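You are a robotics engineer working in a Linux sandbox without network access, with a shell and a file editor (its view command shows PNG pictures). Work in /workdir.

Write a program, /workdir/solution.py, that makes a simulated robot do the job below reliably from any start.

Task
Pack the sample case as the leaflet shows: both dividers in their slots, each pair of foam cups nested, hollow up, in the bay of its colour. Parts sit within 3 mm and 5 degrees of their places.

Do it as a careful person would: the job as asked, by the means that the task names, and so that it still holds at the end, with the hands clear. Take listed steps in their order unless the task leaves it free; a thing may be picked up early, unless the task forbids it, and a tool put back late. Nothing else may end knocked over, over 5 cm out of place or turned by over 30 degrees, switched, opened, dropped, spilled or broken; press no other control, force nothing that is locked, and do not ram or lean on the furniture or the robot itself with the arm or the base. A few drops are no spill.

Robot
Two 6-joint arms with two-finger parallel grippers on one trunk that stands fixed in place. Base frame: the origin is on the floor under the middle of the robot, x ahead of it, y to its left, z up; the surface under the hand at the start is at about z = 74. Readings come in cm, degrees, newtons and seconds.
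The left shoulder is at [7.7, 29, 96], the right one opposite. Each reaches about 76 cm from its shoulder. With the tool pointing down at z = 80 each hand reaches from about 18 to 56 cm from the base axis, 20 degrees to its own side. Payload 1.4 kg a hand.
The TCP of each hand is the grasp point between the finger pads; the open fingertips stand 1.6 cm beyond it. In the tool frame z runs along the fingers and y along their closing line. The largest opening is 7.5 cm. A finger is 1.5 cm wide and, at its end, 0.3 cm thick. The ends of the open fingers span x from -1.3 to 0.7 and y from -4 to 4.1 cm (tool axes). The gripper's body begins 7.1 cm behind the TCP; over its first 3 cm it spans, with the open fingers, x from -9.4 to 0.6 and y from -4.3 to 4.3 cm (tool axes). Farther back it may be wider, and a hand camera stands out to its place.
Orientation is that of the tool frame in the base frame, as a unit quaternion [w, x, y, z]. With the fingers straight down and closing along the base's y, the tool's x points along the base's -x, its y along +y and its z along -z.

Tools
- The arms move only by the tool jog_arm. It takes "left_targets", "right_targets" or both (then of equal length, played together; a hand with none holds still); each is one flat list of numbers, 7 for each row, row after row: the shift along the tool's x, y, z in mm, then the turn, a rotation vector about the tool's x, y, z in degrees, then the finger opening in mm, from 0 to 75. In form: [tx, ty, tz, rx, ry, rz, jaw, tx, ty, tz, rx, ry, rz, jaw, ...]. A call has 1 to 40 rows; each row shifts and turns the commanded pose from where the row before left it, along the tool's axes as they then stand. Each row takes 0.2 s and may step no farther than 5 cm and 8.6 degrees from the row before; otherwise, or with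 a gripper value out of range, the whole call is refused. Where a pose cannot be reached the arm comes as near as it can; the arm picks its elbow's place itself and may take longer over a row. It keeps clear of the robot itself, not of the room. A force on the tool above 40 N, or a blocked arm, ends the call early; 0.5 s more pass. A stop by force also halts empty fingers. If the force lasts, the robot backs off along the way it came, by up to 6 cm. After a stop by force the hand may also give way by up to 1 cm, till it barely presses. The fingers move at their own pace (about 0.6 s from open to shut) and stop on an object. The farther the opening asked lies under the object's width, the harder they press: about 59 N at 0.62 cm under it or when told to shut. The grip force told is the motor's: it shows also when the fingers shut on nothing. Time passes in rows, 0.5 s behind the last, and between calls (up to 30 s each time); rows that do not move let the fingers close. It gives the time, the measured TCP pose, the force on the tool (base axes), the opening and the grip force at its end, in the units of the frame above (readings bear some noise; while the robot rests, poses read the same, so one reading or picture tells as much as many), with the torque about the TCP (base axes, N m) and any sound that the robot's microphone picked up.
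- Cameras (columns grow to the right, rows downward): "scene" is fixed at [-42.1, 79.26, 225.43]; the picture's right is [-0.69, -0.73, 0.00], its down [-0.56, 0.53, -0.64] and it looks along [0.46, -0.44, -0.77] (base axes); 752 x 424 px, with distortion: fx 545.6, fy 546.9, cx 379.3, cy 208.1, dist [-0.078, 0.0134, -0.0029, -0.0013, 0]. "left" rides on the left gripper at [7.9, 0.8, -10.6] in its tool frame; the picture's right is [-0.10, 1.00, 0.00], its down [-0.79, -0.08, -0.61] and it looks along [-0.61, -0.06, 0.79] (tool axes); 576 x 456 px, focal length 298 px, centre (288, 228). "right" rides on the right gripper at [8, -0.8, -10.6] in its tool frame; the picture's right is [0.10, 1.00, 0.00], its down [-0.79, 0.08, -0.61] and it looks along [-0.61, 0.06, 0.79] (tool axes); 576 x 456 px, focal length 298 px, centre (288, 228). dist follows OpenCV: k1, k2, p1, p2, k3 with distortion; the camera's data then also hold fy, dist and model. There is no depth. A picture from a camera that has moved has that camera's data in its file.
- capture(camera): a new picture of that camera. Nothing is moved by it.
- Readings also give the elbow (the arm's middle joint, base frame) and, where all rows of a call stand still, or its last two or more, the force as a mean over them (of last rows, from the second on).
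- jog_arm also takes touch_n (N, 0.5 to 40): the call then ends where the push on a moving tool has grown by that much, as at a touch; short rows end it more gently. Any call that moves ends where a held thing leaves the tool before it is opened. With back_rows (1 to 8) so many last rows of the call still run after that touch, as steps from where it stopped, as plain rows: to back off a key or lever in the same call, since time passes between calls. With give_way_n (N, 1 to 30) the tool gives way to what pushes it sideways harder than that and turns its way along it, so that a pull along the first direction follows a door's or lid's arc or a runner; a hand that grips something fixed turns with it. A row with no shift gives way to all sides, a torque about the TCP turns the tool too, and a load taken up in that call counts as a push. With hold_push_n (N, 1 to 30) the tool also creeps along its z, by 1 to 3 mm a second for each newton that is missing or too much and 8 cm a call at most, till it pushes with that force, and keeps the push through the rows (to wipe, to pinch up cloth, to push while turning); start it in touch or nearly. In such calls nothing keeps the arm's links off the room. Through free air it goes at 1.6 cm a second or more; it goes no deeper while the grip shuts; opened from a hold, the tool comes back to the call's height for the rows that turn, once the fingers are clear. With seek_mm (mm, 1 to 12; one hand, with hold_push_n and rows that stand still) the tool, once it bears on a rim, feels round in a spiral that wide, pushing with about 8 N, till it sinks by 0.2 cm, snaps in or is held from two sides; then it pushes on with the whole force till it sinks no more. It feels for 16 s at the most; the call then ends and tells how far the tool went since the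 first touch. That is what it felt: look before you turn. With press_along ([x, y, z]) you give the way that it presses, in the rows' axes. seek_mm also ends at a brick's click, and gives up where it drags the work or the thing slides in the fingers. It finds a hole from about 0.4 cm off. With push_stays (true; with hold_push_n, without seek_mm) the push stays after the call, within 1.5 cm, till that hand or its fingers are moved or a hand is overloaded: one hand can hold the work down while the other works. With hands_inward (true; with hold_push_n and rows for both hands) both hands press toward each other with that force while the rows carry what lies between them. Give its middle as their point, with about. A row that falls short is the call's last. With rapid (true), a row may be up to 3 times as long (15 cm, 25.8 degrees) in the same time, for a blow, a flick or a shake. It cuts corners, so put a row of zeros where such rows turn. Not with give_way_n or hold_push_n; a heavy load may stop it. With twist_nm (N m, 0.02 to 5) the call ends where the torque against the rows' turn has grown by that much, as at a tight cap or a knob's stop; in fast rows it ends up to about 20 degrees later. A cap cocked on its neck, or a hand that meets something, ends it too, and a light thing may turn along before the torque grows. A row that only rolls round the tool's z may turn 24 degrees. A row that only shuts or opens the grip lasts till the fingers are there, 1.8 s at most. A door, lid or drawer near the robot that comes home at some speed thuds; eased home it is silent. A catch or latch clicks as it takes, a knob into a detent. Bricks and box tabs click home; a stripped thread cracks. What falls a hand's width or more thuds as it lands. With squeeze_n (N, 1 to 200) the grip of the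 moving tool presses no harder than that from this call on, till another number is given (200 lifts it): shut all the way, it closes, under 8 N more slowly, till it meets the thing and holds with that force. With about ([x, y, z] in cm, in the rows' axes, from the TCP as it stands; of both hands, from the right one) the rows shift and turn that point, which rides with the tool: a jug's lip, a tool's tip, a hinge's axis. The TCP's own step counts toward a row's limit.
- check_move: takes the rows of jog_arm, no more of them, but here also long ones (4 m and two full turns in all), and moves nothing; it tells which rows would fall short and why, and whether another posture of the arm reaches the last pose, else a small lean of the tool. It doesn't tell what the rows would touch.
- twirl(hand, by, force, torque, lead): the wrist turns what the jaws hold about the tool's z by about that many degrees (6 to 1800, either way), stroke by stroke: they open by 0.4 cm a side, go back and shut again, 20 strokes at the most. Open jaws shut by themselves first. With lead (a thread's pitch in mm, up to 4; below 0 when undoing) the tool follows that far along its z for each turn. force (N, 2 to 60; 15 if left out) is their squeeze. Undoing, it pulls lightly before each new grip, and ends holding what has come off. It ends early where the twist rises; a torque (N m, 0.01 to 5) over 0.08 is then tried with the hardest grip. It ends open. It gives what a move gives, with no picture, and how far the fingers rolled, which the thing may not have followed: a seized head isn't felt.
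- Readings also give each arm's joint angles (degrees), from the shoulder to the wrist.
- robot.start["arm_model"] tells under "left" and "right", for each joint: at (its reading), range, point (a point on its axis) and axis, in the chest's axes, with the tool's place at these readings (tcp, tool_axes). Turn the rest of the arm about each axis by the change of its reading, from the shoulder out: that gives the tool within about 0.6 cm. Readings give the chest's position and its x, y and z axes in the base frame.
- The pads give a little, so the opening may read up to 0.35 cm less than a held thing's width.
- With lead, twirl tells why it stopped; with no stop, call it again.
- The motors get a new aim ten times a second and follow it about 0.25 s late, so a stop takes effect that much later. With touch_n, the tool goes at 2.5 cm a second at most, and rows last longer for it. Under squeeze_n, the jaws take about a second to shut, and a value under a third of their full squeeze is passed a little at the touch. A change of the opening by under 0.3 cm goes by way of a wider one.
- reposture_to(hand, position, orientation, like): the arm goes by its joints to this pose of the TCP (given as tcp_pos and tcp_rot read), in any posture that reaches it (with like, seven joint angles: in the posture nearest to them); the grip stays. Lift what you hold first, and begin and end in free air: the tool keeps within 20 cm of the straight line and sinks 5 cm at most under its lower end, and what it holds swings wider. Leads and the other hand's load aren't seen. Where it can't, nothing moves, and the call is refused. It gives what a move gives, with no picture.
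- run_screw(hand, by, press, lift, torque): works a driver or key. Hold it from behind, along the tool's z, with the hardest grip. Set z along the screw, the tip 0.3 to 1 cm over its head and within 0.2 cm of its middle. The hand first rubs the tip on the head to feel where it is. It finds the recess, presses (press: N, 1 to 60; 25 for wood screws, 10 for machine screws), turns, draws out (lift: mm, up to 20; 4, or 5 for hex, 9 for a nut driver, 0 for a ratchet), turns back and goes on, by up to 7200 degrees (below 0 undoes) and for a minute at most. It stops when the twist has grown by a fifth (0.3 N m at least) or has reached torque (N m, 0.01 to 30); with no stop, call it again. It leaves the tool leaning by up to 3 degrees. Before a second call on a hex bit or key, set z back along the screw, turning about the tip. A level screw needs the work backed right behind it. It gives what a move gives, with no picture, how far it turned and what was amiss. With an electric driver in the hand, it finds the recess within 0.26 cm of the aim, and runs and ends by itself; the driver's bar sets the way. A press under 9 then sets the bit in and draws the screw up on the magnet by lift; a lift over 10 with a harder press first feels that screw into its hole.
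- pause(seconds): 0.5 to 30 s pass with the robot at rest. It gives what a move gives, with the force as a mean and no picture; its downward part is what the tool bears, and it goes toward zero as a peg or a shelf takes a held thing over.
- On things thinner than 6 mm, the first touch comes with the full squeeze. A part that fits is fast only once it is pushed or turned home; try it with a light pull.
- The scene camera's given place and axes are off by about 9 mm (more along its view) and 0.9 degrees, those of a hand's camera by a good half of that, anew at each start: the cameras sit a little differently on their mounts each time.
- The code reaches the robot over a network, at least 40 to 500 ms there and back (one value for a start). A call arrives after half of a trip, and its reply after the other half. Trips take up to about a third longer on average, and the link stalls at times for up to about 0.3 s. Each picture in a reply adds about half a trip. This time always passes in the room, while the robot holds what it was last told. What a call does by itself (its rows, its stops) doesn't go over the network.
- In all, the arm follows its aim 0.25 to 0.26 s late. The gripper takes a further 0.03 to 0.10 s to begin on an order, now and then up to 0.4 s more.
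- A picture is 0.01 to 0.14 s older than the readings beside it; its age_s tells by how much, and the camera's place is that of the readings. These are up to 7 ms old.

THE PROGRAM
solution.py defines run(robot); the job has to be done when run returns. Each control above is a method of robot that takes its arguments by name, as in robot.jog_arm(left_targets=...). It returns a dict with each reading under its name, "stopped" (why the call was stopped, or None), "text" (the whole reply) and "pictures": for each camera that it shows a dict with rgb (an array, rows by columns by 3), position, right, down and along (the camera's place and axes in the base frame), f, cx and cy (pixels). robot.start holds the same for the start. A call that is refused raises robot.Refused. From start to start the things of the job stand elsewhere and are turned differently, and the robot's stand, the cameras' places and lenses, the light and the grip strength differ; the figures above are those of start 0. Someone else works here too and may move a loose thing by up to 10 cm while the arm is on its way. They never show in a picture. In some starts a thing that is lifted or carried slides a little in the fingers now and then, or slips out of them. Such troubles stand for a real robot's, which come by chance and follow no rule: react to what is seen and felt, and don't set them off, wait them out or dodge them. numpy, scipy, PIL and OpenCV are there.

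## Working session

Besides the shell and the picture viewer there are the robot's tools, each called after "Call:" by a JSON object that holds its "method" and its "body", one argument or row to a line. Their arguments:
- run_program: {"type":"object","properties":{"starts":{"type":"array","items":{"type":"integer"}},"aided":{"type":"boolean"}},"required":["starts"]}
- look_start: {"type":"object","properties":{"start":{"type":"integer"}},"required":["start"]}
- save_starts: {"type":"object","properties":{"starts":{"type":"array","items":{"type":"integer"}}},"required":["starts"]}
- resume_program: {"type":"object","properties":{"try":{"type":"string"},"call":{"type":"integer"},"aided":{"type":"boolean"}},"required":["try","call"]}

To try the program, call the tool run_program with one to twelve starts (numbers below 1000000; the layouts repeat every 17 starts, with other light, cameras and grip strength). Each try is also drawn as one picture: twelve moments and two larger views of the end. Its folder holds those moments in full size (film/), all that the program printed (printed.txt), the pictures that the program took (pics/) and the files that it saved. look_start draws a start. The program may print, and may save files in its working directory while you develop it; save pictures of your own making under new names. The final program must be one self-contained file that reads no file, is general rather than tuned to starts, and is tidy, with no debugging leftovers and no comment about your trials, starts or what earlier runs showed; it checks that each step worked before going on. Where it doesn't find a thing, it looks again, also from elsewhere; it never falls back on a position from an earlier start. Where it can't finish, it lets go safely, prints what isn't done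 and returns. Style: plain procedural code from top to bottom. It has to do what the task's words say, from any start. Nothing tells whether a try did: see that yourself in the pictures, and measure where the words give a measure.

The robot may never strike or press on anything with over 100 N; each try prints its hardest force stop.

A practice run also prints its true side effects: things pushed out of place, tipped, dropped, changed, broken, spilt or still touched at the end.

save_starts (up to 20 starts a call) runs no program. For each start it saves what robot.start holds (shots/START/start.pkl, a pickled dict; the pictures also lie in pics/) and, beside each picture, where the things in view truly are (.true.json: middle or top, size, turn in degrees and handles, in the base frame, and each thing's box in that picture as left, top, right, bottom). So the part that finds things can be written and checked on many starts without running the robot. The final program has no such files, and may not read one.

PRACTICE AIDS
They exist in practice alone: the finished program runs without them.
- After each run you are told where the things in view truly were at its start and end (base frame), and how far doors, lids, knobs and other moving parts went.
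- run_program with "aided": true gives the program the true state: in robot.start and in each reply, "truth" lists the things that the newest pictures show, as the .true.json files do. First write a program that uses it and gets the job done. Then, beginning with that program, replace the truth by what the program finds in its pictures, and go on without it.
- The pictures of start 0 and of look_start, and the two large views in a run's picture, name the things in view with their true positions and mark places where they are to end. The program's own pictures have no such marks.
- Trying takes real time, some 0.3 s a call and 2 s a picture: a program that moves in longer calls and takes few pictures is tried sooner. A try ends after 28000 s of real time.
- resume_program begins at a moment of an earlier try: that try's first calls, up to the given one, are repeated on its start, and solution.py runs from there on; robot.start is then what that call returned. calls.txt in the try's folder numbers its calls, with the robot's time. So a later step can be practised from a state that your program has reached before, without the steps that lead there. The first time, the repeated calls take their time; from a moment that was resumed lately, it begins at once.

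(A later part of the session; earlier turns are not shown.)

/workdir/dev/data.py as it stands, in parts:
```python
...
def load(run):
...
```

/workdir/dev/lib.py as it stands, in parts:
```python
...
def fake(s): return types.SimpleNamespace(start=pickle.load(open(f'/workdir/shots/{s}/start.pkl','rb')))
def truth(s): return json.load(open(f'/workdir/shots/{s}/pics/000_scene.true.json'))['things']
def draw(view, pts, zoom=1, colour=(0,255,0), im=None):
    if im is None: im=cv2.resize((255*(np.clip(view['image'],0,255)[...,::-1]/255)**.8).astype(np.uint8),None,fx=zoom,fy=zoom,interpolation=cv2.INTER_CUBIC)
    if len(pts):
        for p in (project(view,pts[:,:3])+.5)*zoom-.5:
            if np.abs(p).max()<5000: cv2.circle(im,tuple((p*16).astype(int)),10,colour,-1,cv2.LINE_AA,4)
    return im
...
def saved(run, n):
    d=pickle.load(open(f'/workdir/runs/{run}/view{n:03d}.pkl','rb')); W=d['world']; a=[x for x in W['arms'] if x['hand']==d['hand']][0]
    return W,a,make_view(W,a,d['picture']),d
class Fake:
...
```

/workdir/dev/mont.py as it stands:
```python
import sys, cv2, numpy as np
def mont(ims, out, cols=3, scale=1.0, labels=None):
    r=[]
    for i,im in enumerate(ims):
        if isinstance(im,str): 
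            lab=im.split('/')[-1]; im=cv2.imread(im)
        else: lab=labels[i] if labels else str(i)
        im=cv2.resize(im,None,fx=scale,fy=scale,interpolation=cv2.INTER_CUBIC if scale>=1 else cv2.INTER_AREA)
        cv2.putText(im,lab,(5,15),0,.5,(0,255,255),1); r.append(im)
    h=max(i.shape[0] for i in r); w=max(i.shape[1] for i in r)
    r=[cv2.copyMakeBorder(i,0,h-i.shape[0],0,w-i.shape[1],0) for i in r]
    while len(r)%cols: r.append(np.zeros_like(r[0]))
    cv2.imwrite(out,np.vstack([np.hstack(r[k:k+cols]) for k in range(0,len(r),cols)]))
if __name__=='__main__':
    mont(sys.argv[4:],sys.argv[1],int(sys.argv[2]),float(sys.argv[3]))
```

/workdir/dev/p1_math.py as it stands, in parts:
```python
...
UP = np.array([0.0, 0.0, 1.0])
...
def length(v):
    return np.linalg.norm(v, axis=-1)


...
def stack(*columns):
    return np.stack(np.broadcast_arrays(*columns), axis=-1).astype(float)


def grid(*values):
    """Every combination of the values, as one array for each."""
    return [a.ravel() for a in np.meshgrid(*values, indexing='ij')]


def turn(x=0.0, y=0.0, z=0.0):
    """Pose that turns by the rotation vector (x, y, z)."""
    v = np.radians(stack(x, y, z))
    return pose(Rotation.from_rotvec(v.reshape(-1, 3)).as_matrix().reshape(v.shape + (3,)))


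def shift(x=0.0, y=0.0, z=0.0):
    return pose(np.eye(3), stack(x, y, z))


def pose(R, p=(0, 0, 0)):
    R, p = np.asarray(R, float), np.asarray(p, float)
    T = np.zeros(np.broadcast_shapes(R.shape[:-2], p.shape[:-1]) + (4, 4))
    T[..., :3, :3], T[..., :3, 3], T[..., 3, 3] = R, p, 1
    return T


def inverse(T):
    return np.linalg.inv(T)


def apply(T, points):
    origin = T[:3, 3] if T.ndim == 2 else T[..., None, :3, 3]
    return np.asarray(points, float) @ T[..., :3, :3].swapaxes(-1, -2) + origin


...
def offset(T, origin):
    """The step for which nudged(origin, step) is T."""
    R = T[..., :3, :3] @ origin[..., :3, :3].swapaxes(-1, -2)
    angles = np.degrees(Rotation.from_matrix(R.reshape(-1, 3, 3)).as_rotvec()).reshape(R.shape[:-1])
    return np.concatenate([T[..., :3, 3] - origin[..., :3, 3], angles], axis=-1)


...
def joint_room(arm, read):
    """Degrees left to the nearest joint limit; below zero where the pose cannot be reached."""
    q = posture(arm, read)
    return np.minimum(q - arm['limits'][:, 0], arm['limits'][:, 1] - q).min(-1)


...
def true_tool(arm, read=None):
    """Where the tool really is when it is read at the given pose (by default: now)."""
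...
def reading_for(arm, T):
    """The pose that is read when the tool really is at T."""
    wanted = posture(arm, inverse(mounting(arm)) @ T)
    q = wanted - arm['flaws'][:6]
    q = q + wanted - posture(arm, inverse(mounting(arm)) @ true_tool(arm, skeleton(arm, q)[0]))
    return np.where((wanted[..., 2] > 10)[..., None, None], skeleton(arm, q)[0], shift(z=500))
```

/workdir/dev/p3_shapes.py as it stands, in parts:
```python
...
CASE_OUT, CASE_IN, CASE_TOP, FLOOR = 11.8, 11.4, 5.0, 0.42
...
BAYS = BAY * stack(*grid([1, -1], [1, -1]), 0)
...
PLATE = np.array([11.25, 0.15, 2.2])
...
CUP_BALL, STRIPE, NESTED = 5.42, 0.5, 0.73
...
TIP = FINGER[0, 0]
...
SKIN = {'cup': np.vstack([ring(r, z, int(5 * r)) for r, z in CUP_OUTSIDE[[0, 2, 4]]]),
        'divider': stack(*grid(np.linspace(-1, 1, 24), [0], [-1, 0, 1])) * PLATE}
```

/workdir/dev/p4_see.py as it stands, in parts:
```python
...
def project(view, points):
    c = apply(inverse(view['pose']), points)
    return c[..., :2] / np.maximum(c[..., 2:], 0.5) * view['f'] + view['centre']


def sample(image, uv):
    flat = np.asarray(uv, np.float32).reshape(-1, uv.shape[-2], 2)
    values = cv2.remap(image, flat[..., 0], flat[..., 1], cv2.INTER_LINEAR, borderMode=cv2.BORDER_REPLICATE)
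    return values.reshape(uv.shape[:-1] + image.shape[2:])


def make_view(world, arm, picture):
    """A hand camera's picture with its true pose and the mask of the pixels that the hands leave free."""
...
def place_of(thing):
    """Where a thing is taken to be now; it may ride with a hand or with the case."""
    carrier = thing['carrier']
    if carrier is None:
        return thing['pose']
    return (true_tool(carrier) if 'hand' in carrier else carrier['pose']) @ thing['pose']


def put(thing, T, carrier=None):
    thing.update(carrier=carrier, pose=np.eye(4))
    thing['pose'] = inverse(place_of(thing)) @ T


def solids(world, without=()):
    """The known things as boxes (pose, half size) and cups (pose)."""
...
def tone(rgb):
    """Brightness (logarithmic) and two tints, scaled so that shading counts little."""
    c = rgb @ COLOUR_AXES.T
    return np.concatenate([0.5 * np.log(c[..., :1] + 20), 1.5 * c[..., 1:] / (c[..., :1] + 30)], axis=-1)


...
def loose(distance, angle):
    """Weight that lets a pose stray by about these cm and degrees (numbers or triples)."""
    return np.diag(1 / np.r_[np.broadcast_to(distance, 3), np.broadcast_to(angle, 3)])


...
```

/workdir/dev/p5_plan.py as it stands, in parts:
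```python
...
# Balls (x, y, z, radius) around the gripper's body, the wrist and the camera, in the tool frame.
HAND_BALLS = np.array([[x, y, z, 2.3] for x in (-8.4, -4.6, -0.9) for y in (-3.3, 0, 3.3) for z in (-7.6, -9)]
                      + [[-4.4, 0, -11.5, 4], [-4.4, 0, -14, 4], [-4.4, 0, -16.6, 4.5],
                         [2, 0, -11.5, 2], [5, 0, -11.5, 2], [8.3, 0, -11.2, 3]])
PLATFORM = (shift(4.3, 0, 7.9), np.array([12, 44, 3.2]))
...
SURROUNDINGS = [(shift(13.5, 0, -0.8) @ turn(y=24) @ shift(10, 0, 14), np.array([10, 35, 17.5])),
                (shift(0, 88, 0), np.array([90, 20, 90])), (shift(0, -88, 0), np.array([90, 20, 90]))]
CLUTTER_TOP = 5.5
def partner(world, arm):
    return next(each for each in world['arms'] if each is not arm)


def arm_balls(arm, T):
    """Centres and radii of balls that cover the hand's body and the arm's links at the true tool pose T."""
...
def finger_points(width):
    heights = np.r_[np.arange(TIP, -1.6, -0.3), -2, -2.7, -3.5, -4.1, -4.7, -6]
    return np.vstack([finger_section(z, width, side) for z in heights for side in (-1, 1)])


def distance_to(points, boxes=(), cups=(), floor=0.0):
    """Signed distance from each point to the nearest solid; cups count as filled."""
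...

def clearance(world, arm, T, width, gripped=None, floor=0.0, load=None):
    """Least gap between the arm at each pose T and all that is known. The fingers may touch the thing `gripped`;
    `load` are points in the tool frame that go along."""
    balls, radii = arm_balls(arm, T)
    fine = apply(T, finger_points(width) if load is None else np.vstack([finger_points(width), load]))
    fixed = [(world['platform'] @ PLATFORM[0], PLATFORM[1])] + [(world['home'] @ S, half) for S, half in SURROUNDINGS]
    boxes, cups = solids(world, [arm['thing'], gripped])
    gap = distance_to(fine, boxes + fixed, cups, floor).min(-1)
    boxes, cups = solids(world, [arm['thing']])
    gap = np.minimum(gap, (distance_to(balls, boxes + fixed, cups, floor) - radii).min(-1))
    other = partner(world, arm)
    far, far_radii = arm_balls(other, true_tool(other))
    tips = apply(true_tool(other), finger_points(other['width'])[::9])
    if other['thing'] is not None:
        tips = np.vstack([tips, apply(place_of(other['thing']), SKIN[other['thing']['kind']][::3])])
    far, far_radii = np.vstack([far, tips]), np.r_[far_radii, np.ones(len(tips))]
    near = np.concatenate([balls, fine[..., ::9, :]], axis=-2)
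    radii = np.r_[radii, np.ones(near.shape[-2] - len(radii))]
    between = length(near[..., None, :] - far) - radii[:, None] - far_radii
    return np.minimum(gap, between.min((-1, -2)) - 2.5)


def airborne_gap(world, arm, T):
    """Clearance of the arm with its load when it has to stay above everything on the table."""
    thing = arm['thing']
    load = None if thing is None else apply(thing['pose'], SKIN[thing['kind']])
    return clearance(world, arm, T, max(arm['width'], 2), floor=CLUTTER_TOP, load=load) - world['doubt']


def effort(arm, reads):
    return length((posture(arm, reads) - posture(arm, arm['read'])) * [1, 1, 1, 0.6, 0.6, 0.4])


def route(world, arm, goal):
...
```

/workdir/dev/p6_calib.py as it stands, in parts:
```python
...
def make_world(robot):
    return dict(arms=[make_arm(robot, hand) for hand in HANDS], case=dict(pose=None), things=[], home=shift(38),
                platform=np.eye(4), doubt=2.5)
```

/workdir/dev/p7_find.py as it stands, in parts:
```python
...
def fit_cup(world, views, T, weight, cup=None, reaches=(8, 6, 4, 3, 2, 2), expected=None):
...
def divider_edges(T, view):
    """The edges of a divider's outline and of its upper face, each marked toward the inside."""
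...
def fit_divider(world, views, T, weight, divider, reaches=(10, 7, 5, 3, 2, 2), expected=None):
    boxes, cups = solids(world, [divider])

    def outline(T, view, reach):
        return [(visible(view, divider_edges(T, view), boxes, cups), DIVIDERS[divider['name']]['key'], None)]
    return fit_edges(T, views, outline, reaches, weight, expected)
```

```bash
cd /workdir/dev; cat > t17.py <<'E'
from lib import *
ims=[]
for s in (1,6,10,11,14,3):
    tr=truth(s); c=[t for t in tr if t['name']=='sample case'][0]['centre']
    for n in (14,19,5):
        W,a,v,d=saved(f'008_start{s}',n); D=W['case']['pose']@inverse(shift(c[0],c[1])); im=draw(v,[],1)
        out=[]
        for name,t in zip(DIVIDERS,tr[:2]):
            T=D@shift(*t['centre'][:2],2.2)@turn(z=90); dv=dict(name=name)
            f=fit_divider(W,[v],T,loose(1,3),dv,(5,3,2,2)); T2=f['pose']
            top=apply(T2,stack(np.arange(-10,10),0,2.2)); side=apply(T2,stack(np.arange(-10,10),0,0.5))
            tt=[np.median(tone(sample(v['image'],project(v,p))),0) for p in (top,side)]
            print(s,n,name,offset(T2,T),f['count'],'%.2f'%f['share'],*tt)
            draw(v,divider_edges(T2,v),im=im,colour=(0,0,255))
        if n!=5: ims.append(im)
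mont(ims,'../tmp/m.png',4,.8)
E
python3 t17.py
```

```text
1 14 blue [ 0.08 -0.03  0.16  0.09 -2.73  0.1 ] 164 0.95 [ 2.45 -0.25 -0.44] [ 2.45 -0.25 -0.44]
1 14 yellow [-0.03 -0.35  1.03  0.13  2.19  0.02] 142 1.00 [2.57 0.24 0.62] [2.57 0.24 0.63]
1 19 blue [-0.09  0.05  0.01 -0.19 -1.81  0.09] 171 1.00 [ 2.46 -0.23 -0.43] [ 2.45 -0.24 -0.43]
1 19 yellow [-0.22  0.24  0.63 -0.13  3.18  0.17] 142 1.00 [2.61 0.22 0.58] [2.61 0.22 0.58]
1 5 blue [ 0.12 -0.29  0.19  0.57  2.83 -0.27] 64 0.79 [ 2.4  -0.3  -0.52] [ 1.92 -0.26 -0.31]
1 5 yellow [ 0.01 -0.05 -0.04  0.07 -0.06  0.09] 22 1.00 [1.9  0.08 0.45] [1.9  0.08 0.45]
6 14 blue [-0.21  0.08  0.05  0.2  -2.15 -0.12] 170 0.98 [ 2.5  -0.31 -0.51] [ 2.5  -0.31 -0.51]
6 14 yellow [-0.41  0.08  0.07  0.13  3.49 -0.13] 173 1.00 [2.61 0.12 0.58] [2.61 0.12 0.58]
6 19 blue [-0.12  0.04  0.02 -0.22 -1.91  0.09] 172 0.99 [ 2.45 -0.25 -0.45] [ 2.45 -0.25 -0.44]
6 19 yellow [-0.24  0.31  0.87 -0.22  3.26  0.17] 144 1.00 [2.58 0.21 0.62] [2.58 0.21 0.62]
6 5 blue [-0.41  0.12 -0.24  0.27  3.69 -0.37] 89 0.71 [ 2.37 -0.3  -0.5 ] [ 1.9  -0.3  -0.39]
6 5 yellow [-0.41 -0.02 -0.24  0.29  2.81 -0.39] 90 0.51 [2.5  0.1  0.52] [2.01 0.05 0.52]
10 14 blue [-0.16 -0.42  0.67 -0.04 -3.11 -0.18] 145 0.92 [ 2.46 -0.28 -0.5 ] [ 2.45 -0.28 -0.51]
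10 14 yellow [-0.24 -0.49  0.79  0.15  1.32 -0.34] 135 0.96 [2.6  0.15 0.53] [2.59 0.15 0.54]
10 19 blue [-0.02  0.31  0.93 -0.03 -3.15 -0.19] 120 0.83 [ 2.43 -0.3  -0.53] [ 2.42 -0.3  -0.53]
10 19 yellow [-0.07  0.32  0.91 -0.2   1.48 -0.03] 119 0.89 [2.55 0.12 0.51] [2.54 0.12 0.53]
10 5 blue [-0.28 -0.36 -0.22 -0.52  2.53 -0.23] 94 0.54 [ 2.43 -0.35 -0.6 ] [ 2.21 -0.31 -0.55]
10 5 yellow [-0.36 -0.4  -0.42 -0.24  2.03 -0.24] 120 0.69 [2.6  0.16 0.6 ] [2.09 0.09 0.42]
11 14 blue [-0.19 -0.36  0.75  0.04 -2.58 -0.06] 145 0.98 [ 2.4  -0.27 -0.45] [ 2.39 -0.27 -0.46]
11 14 yellow [-0.25 -0.36  0.8   0.16  1.9  -0.21] 141 1.00 [2.56 0.16 0.57] [2.55 0.16 0.57]
11 19 blue [-0.13  0.    0.64 -0.05 -2.33  0.12] 105 0.97 [ 2.46 -0.23 -0.41] [ 2.46 -0.23 -0.41]
11 19 yellow [-0.23  0.3   0.69 -0.24  2.69  0.21] 133 1.00 [2.61 0.24 0.62] [2.61 0.25 0.62]
11 5 blue [ 0.3   0.04  0.38  0.61  2.06 -0.33] 31 0.44 [ 2.22 -0.19 -0.32] [ 1.92 -0.27 -0.32]
11 5 yellow [ 0.06 -0.02  0.19  0.08  3.4   0.24] 29 0.28 [2.54 0.18 0.66] [1.99 0.07 0.49]
14 14 blue [-0.11 -0.04  0.13  0.09 -1.79 -0.05] 173 1.00 [ 2.42 -0.24 -0.43] [ 2.42 -0.24 -0.43]
14 14 yellow [-0.28 -0.06  0.14  0.05  3.27 -0.04] 173 1.00 [2.51 0.21 0.57] [2.5  0.21 0.57]
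14 19 blue [ 0.08 -0.08  0.02 -0.26 -2.58 -0.11] 170 0.98 [ 2.45 -0.24 -0.42] [ 2.45 -0.23 -0.41]
14 19 yellow [-0.11  0.02  0.35 -0.14  3.16 -0.09] 143 1.00 [2.54 0.19 0.55] [2.54 0.19 0.55]
14 5 blue [ 0.11 -0.42  0.34  0.42  1.43 -0.47] 48 0.92 [2.13 0.01 0.04] [2.04 0.01 0.04]
14 5 yellow [ 0.1  -0.14  0.15  0.34  0.96  0.02] 34 0.57 [2.09 0.03 0.05] [2.07 0.03 0.05]
3 14 blue [-0.07  0.05  0.04 -0.22 -0.3   0.04] 173 1.00 [ 2.55 -0.19 -0.36] [ 2.54 -0.19 -0.37]
3 14 yellow [-0.25  0.04  0.1  -0.18  4.97  0.09] 173 1.00 [2.67 0.23 0.62] [2.67 0.23 0.62]
3 19 blue [ 0.02  0.23  0.53 -0.13 -2.82 -0.16] 141 0.98 [ 2.38 -0.2  -0.37] [ 2.38 -0.2  -0.37]
3 19 yellow [-0.11  0.26  0.56 -0.24  2.25 -0.1 ] 133 1.00 [2.55 0.25 0.61] [2.54 0.25 0.61]
3 5 blue [-0.   -0.09  0.08 -0.18 -0.   -0.02] 45 1.00 [ 2.34 -0.17 -0.2 ] [ 2.39 -0.07  0.04]
3 5 yellow [-0.05 -0.1  -0.11 -0.23 -0.04  0.12] 4 0.57 [2.1  0.14 0.35] [2.15 0.05 0.19]
```

```bash
cd /workdir/dev; cat > t18.py <<'E'
from lib import *
r=fake(4); W=make_world(r); L,R=W['arms']
L['flaws'] = np.array([0.146, 0.536, 0.021, -4.547, -1.268, 0.385, -1.996, 0.375, 0.254, 0.108, -0.743, 0.354, 0.74, 0.916, -0.234, -0.447, -0.775, 0.009, 0.004])
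V5=pickle.load(open('../runs/005_start4/views.pkl','rb'))
S=shift(z=-74.8); c=np.array([31.8,28.8,0]); G=S@[v for v in V5 if v['tag']=='shut'][0]['L']; H=inverse(G)@shift(*c)@turn(z=0)
for v in V5:
    if v['tag'] in('held','lift','shut','at','pre') and v['hand']=='left':
        K=S@v['read']@L['seat']; L['width']=v['width']; L['read']=S@v['read']
        pic=dict(rgb=v['rgb'],f=v['f'],cx=288,cy=228,position=K[:3,3]+74.8*UP,right=K[:3,0],down=K[:3,1],along=K[:3,2])
        w=make_view(W,L,pic); T0=true_tool(L)@H if v['tag']!='pre' else shift(*c)
        f=fit_cup(W,[w],T0,loose(.5,6)); g=inverse(f['pose'])@true_tool(L)
        z=g[:3,2]; tip=apply(g,[0,0,1.5])
        loc=inverse(g)
        print(v['tag'],f['count'],'%.2f'%f['share'],'tcp',g[:3,3],'z',z,'x',g[:3,0],'cup centre in tool',apply(loc,[0,0,5.42]),'axis',loc[:3,2],np.sqrt(np.diag(np.linalg.inv(f['information'])))*.3)
E
python3 t18.py
```

```text
pre 119 0.92 tcp [-0.05  7.37  8.06] z [ 0.02 -0.5  -0.87] x [-1.   -0.04 -0.  ] cup centre in tool [ 0.24 -5.07  5.95] axis [-0.   -0.5  -0.87] [0.01 0.01 0.01 0.1  0.1  0.12]
at 101 0.93 tcp [0.01 4.83 3.67] z [ 0.01 -0.5  -0.87] x [-1.   -0.04  0.01] cup centre in tool [ 0.2  -5.05  0.9 ] axis [ 0.01 -0.5  -0.87] [0.01 0.01 0.01 0.09 0.08 0.12]
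shut 99 0.98 tcp [-0.02  4.93  3.59] z [ 0.04 -0.51 -0.86] x [-1.    0.04 -0.07] cup centre in tool [-0.34 -5.17  0.94] axis [-0.07 -0.51 -0.86] [0.01 0.02 0.01 0.1  0.09 0.14]
lift 93 0.96 tcp [0.   4.94 3.57] z [ 0.04 -0.53 -0.85] x [-1.    0.05 -0.07] cup centre in tool [-0.39 -5.16  1.07] axis [-0.07 -0.53 -0.85] [0.01 0.02 0.01 0.1  0.09 0.14]
held 86 0.88 tcp [-0.01  4.94  3.57] z [ 0.04 -0.54 -0.84] x [-1.    0.05 -0.08] cup centre in tool [-0.4  -5.14  1.1 ] axis [-0.08 -0.53 -0.84] [0.01 0.02 0.01 0.1  0.09 0.15]
held 88 0.90 tcp [0.02 4.94 3.56] z [ 0.04 -0.54 -0.84] x [-1.    0.05 -0.08] cup centre in tool [-0.37 -5.15  1.1 ] axis [-0.08 -0.54 -0.84] [0.01 0.02 0.01 0.1  0.09 0.15]
held 86 0.89 tcp [0.02 4.94 3.56] z [ 0.04 -0.54 -0.84] x [-1.    0.05 -0.08] cup centre in tool [-0.37 -5.15  1.11] axis [-0.08 -0.54 -0.84] [0.01 0.02 0.01 0.1  0.09 0.15]
held 87 0.90 tcp [0.03 4.94 3.56] z [ 0.04 -0.54 -0.84] x [-1.    0.05 -0.08] cup centre in tool [-0.37 -5.15  1.1 ] axis [-0.08 -0.54 -0.84] [0.01 0.02 0.01 0.1  0.09 0.15]
```

```bash
cd /workdir/dev; python3 - <<'E'
s=open('p5_plan.py').read()
a=s.index("def clearance("); b=s.index("def airborne_gap")
s=s[:a]+'''def clearance(world, arm, T, width, gripped=None, floor=0.0, load=None):
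    """Least gap between the arm at each pose T and all that stands around. The fingers may touch the thing `gripped`;
    `load` are points in the tool frame that go along."""
    balls, radii = arm_balls(arm, T)
    fine = apply(T, finger_points(width) if load is None else np.vstack([finger_points(width), load]))
    fixed = [(world['platform'] @ PLATFORM[0], PLATFORM[1])] + [(world['home'] @ S, half) for S, half in SURROUNDINGS]
    boxes, cups = solids(world, [arm['thing'], gripped])
    gap = distance_to(fine, boxes + fixed, cups, floor).min(-1)
    boxes, cups = solids(world, [arm['thing']])
    gap = np.minimum(gap, (distance_to(balls, boxes + fixed, cups, floor) - radii).min(-1))
    # The robot itself shuns its platform by the readings, not by the true pose.
    read = reading_for(arm, T)
    gap = np.minimum(gap, distance_to(apply(read, finger_points(width)[::3]), [PLATFORM], floor=-50).min(-1) + 0.3)
    as_read = distance_to(apply(read, HAND_BALLS[:, :3]), [PLATFORM], floor=-50) - HAND_BALLS[:, 3]
    return np.minimum(gap, as_read.min(-1) + 0.8)


def all_balls(arm, T):
    """Like arm_balls, with small balls on the fingers and on what they hold."""
    balls, radii = arm_balls(arm, T)
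    points = finger_points(arm['width'])[::9]
    if arm['thing'] is not None:
        points = np.vstack([points, apply(arm['thing']['pose'], SKIN[arm['thing']['kind']][::2])])
    return np.concatenate([balls, apply(T, points)], axis=-2), np.r_[radii, np.ones(len(points))]


def partner_gap(world, arm, T):
    other = partner(world, arm)
    (near, radii), (far, far_radii) = all_balls(arm, T), all_balls(other, true_tool(other))
    return (length(near[..., None, :] - far) - radii[:, None] - far_radii).min((-1, -2)) - 2.5


'''+s[b:]
s=s.replace("""    return clearance(world, arm, T, max(arm['width'], 2), floor=CLUTTER_TOP, load=load) - world['doubt']""",
"""    gap = clearance(world, arm, T, max(arm['width'], 1), floor=CLUTTER_TOP, load=load)
    return np.minimum(gap, partner_gap(world, arm, T)) - world['doubt']""")
s=s.replace("[[x, y, z, 2.3] for x in (-8.4, -4.6, -0.9) for y in (-3.3, 0, 3.3) for z in (-7.6, -9)]","[[x, y, z, 2.0] for x in (-8.4, -4.6, -0.9) for y in (-3.3, 0, 3.3) for z in (-7.6, -9)]")
open('p5_plan.py','w').write(s)
E
cat > p8_grip.py <<'E'


# ---------------------------------------------------------------- choosing grips

LEAN = 33.0
OPEN = {'cup': 2.0, 'divider': 1.5}
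LOOSE = {'cup': 0.85, 'divider': 0.9}


def cup_grips(back):
    """Tool poses in a cup's frame that pinch its wall, `back` cm shallower than the deepest, and their costs."""
    azimuth, flip, twist = grid(np.arange(0, 360, 3), [0, 180], [-12, 0, 12])
    wall = turn(z=azimuth) @ shift(0, 4.94, 3.57) @ turn(x=180 - LEAN) @ turn(z=flip)
    grips = wall @ shift(z=1 - back - np.abs(twist) / 100) @ turn(y=-twist) @ shift(0.38 - back / 2, 0, -1)
    return grips, grips, np.abs(twist) / 40


def divider_grips():
    """Tool poses in a standing divider's frame, the poses once it hangs free between the pads, and their costs."""
    along, flip, pitch, lean = grid([-6, -4, -2, 2, 4, 6], [0, 180], [-20, -10, 0, 10, 20],
                                    [0, -10, 10, -20, 20, -26, 26, -32, 32])
    top = shift(along, 0, PLATE[2] - np.where(lean == 0, 1.0, 0.45))
    hand = turn(z=flip) @ turn(y=180 - pitch) @ shift(0.3, 0, -0.8)
    return top @ turn(x=lean) @ hand, top @ hand, np.abs(along) / 15 + np.abs(pitch) / 40 + np.abs(lean) / 3


def backed(T, height=CLUTTER_TOP + 1.2):
    """The tool drawn back along its fingers until their tips stand at the given height."""
    tip = T[..., 2, 3] + TIP * T[..., 2, 2]
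    return T @ shift(z=-np.maximum(height - tip, 2) / np.maximum(-T[..., 2, 2], 0.4))


def aloft(T, thing):
    """How far a thing at T has to rise to be clear of all on the table."""
    return CLUTTER_TOP + 0.9 - apply(T, SKIN[thing['kind']])[..., 2].min(-1)


def release_pose(thing, goal, hold):
    """The thing's pose at the moment it is let go. A cup stands on its far side then, with the held side raised
    to make room for the outer finger, and sinks into place as the finger draws out."""
    if thing['kind'] == 'divider':
        return shift(z=0.05) @ goal + 0 * hold
    pivot, tilt = ((0, -4.9, 2.96), 4.0) if goal[2, 3] > FLOOR + 0.3 else ((0, -1.06, 0), 6.0 if goal[2, 3] > 0.2 else 0)
    toward = turn(z=np.degrees(np.arctan2(-hold[..., 0, 2], hold[..., 1, 2])) + 180)
    frame = toward @ shift(*pivot)
    return shift(z=0.08) @ goal @ frame @ turn(x=tilt) @ inverse(frame)


def rating(world, arm, thing, tools, rise, width, enough):
    """Cost of working at each of the tool poses: infinite without reach or room there and on the ways in and out."""
    stations = np.stack([tools, tools @ shift(z=-1), backed(tools), shift(z=rise) @ tools], axis=1)
    room = joint_room(arm, reading_for(arm, stations)).min(1)
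    gap = np.full(len(tools), -1.0)
    some = room > 3
    if some.any():
        gap[some] = clearance(world, arm, stations[some], width, thing).min(1)
    cost = np.maximum(0, 1 - room / 18) ** 2 * 3 + np.maximum(0, 1 - gap / (4 * enough)) * 1.5
    return np.where(gap > enough, cost, np.inf)


def best_move(world, thing, start, goals, arms):
    """The cheapest way to take a thing from start to one of the goals, or None."""
    kind = thing['kind']
    grips, holds, base = cup_grips(0.35) if kind == 'cup' else divider_grips()
    best = dict(cost=np.inf)
    for arm in arms:
        taking = base + rating(world, arm, thing, start @ grips, aloft(start, thing), OPEN[kind], 0.25)
        some = np.flatnonzero(np.isfinite(taking))
        for goal in goals if len(some) else ():
            tools = release_pose(thing, goal, holds[some]) @ holds[some]
            cost = taking[some] + rating(world, arm, thing, tools, aloft(goal, thing), LOOSE[kind], 0.1)
            k = some[cost.argmin()]
            if cost.min() < best['cost']:
                best = dict(cost=cost.min(), arm=arm, grip=grips[k], hold=holds[k], goal=goal)
    return best if np.isfinite(best['cost']) else None


def goals_of(world, thing):
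    """The places in the case where the thing belongs; either end may point either way."""
    if thing['kind'] == 'divider':
        place = shift(z=FLOOR + PLATE[2]) @ turn(z=DIVIDERS[thing['name']]['yaw'])
    else:
        place = shift(*BAYS[thing['bay'], :2], FLOOR + NESTED * thing['layer']) @ turn(z=90)
    return world['case']['pose'] @ place @ turn(z=np.array([0, 180]))
E
cat >> lib.py <<'E'
def true_world(s):
    r=Fake(s); W=make_world(r); tr=truth(s); c=[t for t in tr if t['name']=='sample case'][0]['centre']
    W.update(home=shift(c[0],c[1]),doubt=0); W['case']['pose']=W['home']
    for name,t in zip(DIVIDERS,tr[:2]): W['things'].append(dict(kind='divider',name=name,carrier=None,pose=shift(*t['centre'][:2],2.2)@turn(z=90)))
    for b,t in zip((0,0,1,1,2,2,3,3),[t for t in tr if t['name']=='foam cup']):
        side=np.sign(t['centre'][1]-c[1])
        W['things'].append(dict(kind='cup',name='cup%d'%b,bay=b,carrier=None,pose=shift(*t['centre'][:2],t['centre'][2]-74.8)@turn(x=-side*t['tilt'])@turn(z=t['yaw'])@shift(z=-1.8)))
    return W
E
cat > t19.py <<'E'
from lib import *
for s in range(17):
    W=true_world(s); out=[]; t0=time.time()
    for th in W['things'][:2]:
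        m=best_move(W,th,place_of(th),goals_of(W,th),W['arms'])
        out.append('None' if m is None else '%s %.1f u%.0f l%.0f'%(m['arm']['hand'][0],m['cost'],m['hold'][0,3],np.degrees(np.arcsin(m['grip'][1,2]))))
        put(th,goals_of(W,th)[0])
    for th in W['things'][2:]:
        o=[]
        for layer in (0,1):
            th['layer']=layer; m=best_move(W,th,place_of(th),goals_of(W,th),W['arms'])
            o.append(' -- ' if m is None else '%s%.1f'%(m['arm']['hand'][0],m['cost']))
        out.append('/'.join(o))
    print(s,' | '.join(out),round(time.time()-t0,1))
E
python3 t19.py
```

```text
0 r 0.2 u-2 l0 | r 0.3 u-4 l0 | l0.1/l0.0 | r0.7/r0.0 | r1.5/r0.0 | l0.3/l0.2 | r0.3/r0.0 | l0.3/r0.0 | l0.0/l0.0 | r0.4/r0.0 8.5
1 r 0.1 u-2 l0 | r 0.1 u2 l0 | l0.1/l0.0 | r0.5/r0.0 | r0.1/r0.0 | l0.0/l0.0 | r0.0/r0.0 | l0.0/l0.0 | l0.1/l0.0 | r0.4/r0.0 10.0
2 l 0.1 u-2 l0 | l 0.1 u-2 l0 | l0.1/l0.0 | r0.0/r0.0 | r0.0/r0.0 | l0.1/l0.0 | l0.0/l0.0 | l0.0/l0.0 | l0.0/l0.0 | r0.3/r0.3 11.4
3 l 0.4 u4 l0 | l 0.4 u4 l0 | l0.1/l0.0 | l0.1/l0.0 | r0.1/r0.0 | l0.9/l0.0 | l0.4/l0.1 | l0.0/l0.0 | l0.0/l0.0 | r0.3/l0.0 9.4
4 l 0.1 u2 l0 | l 0.3 u4 l0 | l0.1/l0.0 | l0.0/l0.0 | r0.1/r0.0 | l0.5/l0.1 | l0.4/l0.1 | l0.3/l0.3 | l0.3/l0.0 | r0.3/r0.0 10.3
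5 l 3.5 u-2 l10 | None | l0.1/l0.0 | r0.0/l0.0 | r0.7/r0.7 | l0.8/l0.3 | l0.4/l0.3 | l0.0/l0.0 | l0.1/l0.0 | r0.0/r0.0 11.8
6 l 0.1 u2 l0 | l 0.3 u4 l0 | l0.0/l0.0 | r0.0/r0.0 | r0.0/r0.0 | l0.3/l0.2 | r0.0/r0.0 | l0.0/l0.0 | l0.3/l0.3 | r0.3/r0.3 10.0
7 l 0.1 u-2 l0 | l 0.1 u-2 l0 | l0.0/l0.0 | r0.0/r0.0 | r0.1/r0.0 | l2.2/l1.1 | l0.1/l0.0 | l0.2/l0.1 | l0.0/l0.0 | r0.0/r0.0 10.3
8 r 0.1 u-2 l0 | r 0.3 u-4 l0 | l0.1/l0.0 | r0.3/r0.0 | r0.1/r0.0 | r0.1/r0.0 | r0.2/r0.0 | l0.3/l0.0 | l0.3/l0.0 | r0.0/r0.0 10.0
9 l 0.4 u2 l0 | l 0.4 u2 l0 | l0.1/l0.0 | l0.0/l0.0 | r0.8/r0.0 | l0.3/l0.1 | r0.3/l0.1 | l0.0/l0.0 | l0.0/l0.0 | r0.7/r0.0 10.0
10 r 0.1 u-2 l0 | r 0.1 u2 l0 | l0.1/l0.0 | r0.2/l0.0 | r0.3/r0.1 | l0.6/l0.0 | r0.0/r0.0 | l0.3/l0.0 | l0.5/l0.0 | r0.0/r0.0 8.9
11 r 0.4 u-2 l0 | r 0.4 u-2 l0 | l0.1/l0.0 | r0.3/r0.3 | r0.0/r0.0 | r0.3/l0.2 | r0.3/r0.3 | r0.3/l0.0 | l0.1/l0.0 | r0.0/r0.0 7.3
12 l 0.4 u2 l0 | l 0.4 u2 l0 | l0.1/l0.0 | l0.0/l0.0 | r0.8/r0.0 | l0.6/l0.4 | r0.3/l0.1 | l0.0/l0.0 | l0.1/l0.0 | r0.0/r0.0 9.3
13 l 0.1 u2 l0 | l 0.3 u4 l0 | l0.1/l0.0 | l0.0/l0.0 | r0.1/r0.0 | l0.5/l0.0 | l0.4/l0.1 | l0.0/l0.0 | l0.0/l0.0 | r0.0/l0.0 10.7
14 l 3.5 u-2 l10 | None | l1.3/l0.3 | r0.0/l0.0 | r0.0/r0.0 | l0.1/l0.0 | r0.6/r0.0 | l0.0/l0.0 | l0.0/l0.0 | r0.1/r0.1 11.2
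15 l 0.1 u-2 l0 | l 0.1 u-2 l0 | l0.0/l0.0 | r0.0/r0.0 | r0.1/r0.0 | l0.6/l0.5 | r0.3/r0.0 | l0.1/l0.0 | l0.0/l0.0 | r0.2/r0.0 10.6
16 l 0.4 u2 l0 | l 0.4 u2 l0 | l0.4/l0.3 | l0.0/l0.0 | r0.3/r0.0 | l0.0/l0.0 | r0.0/r0.0 | l0.0/l0.0 | l0.1/l0.0 | r0.7/r0.0 9.6
```

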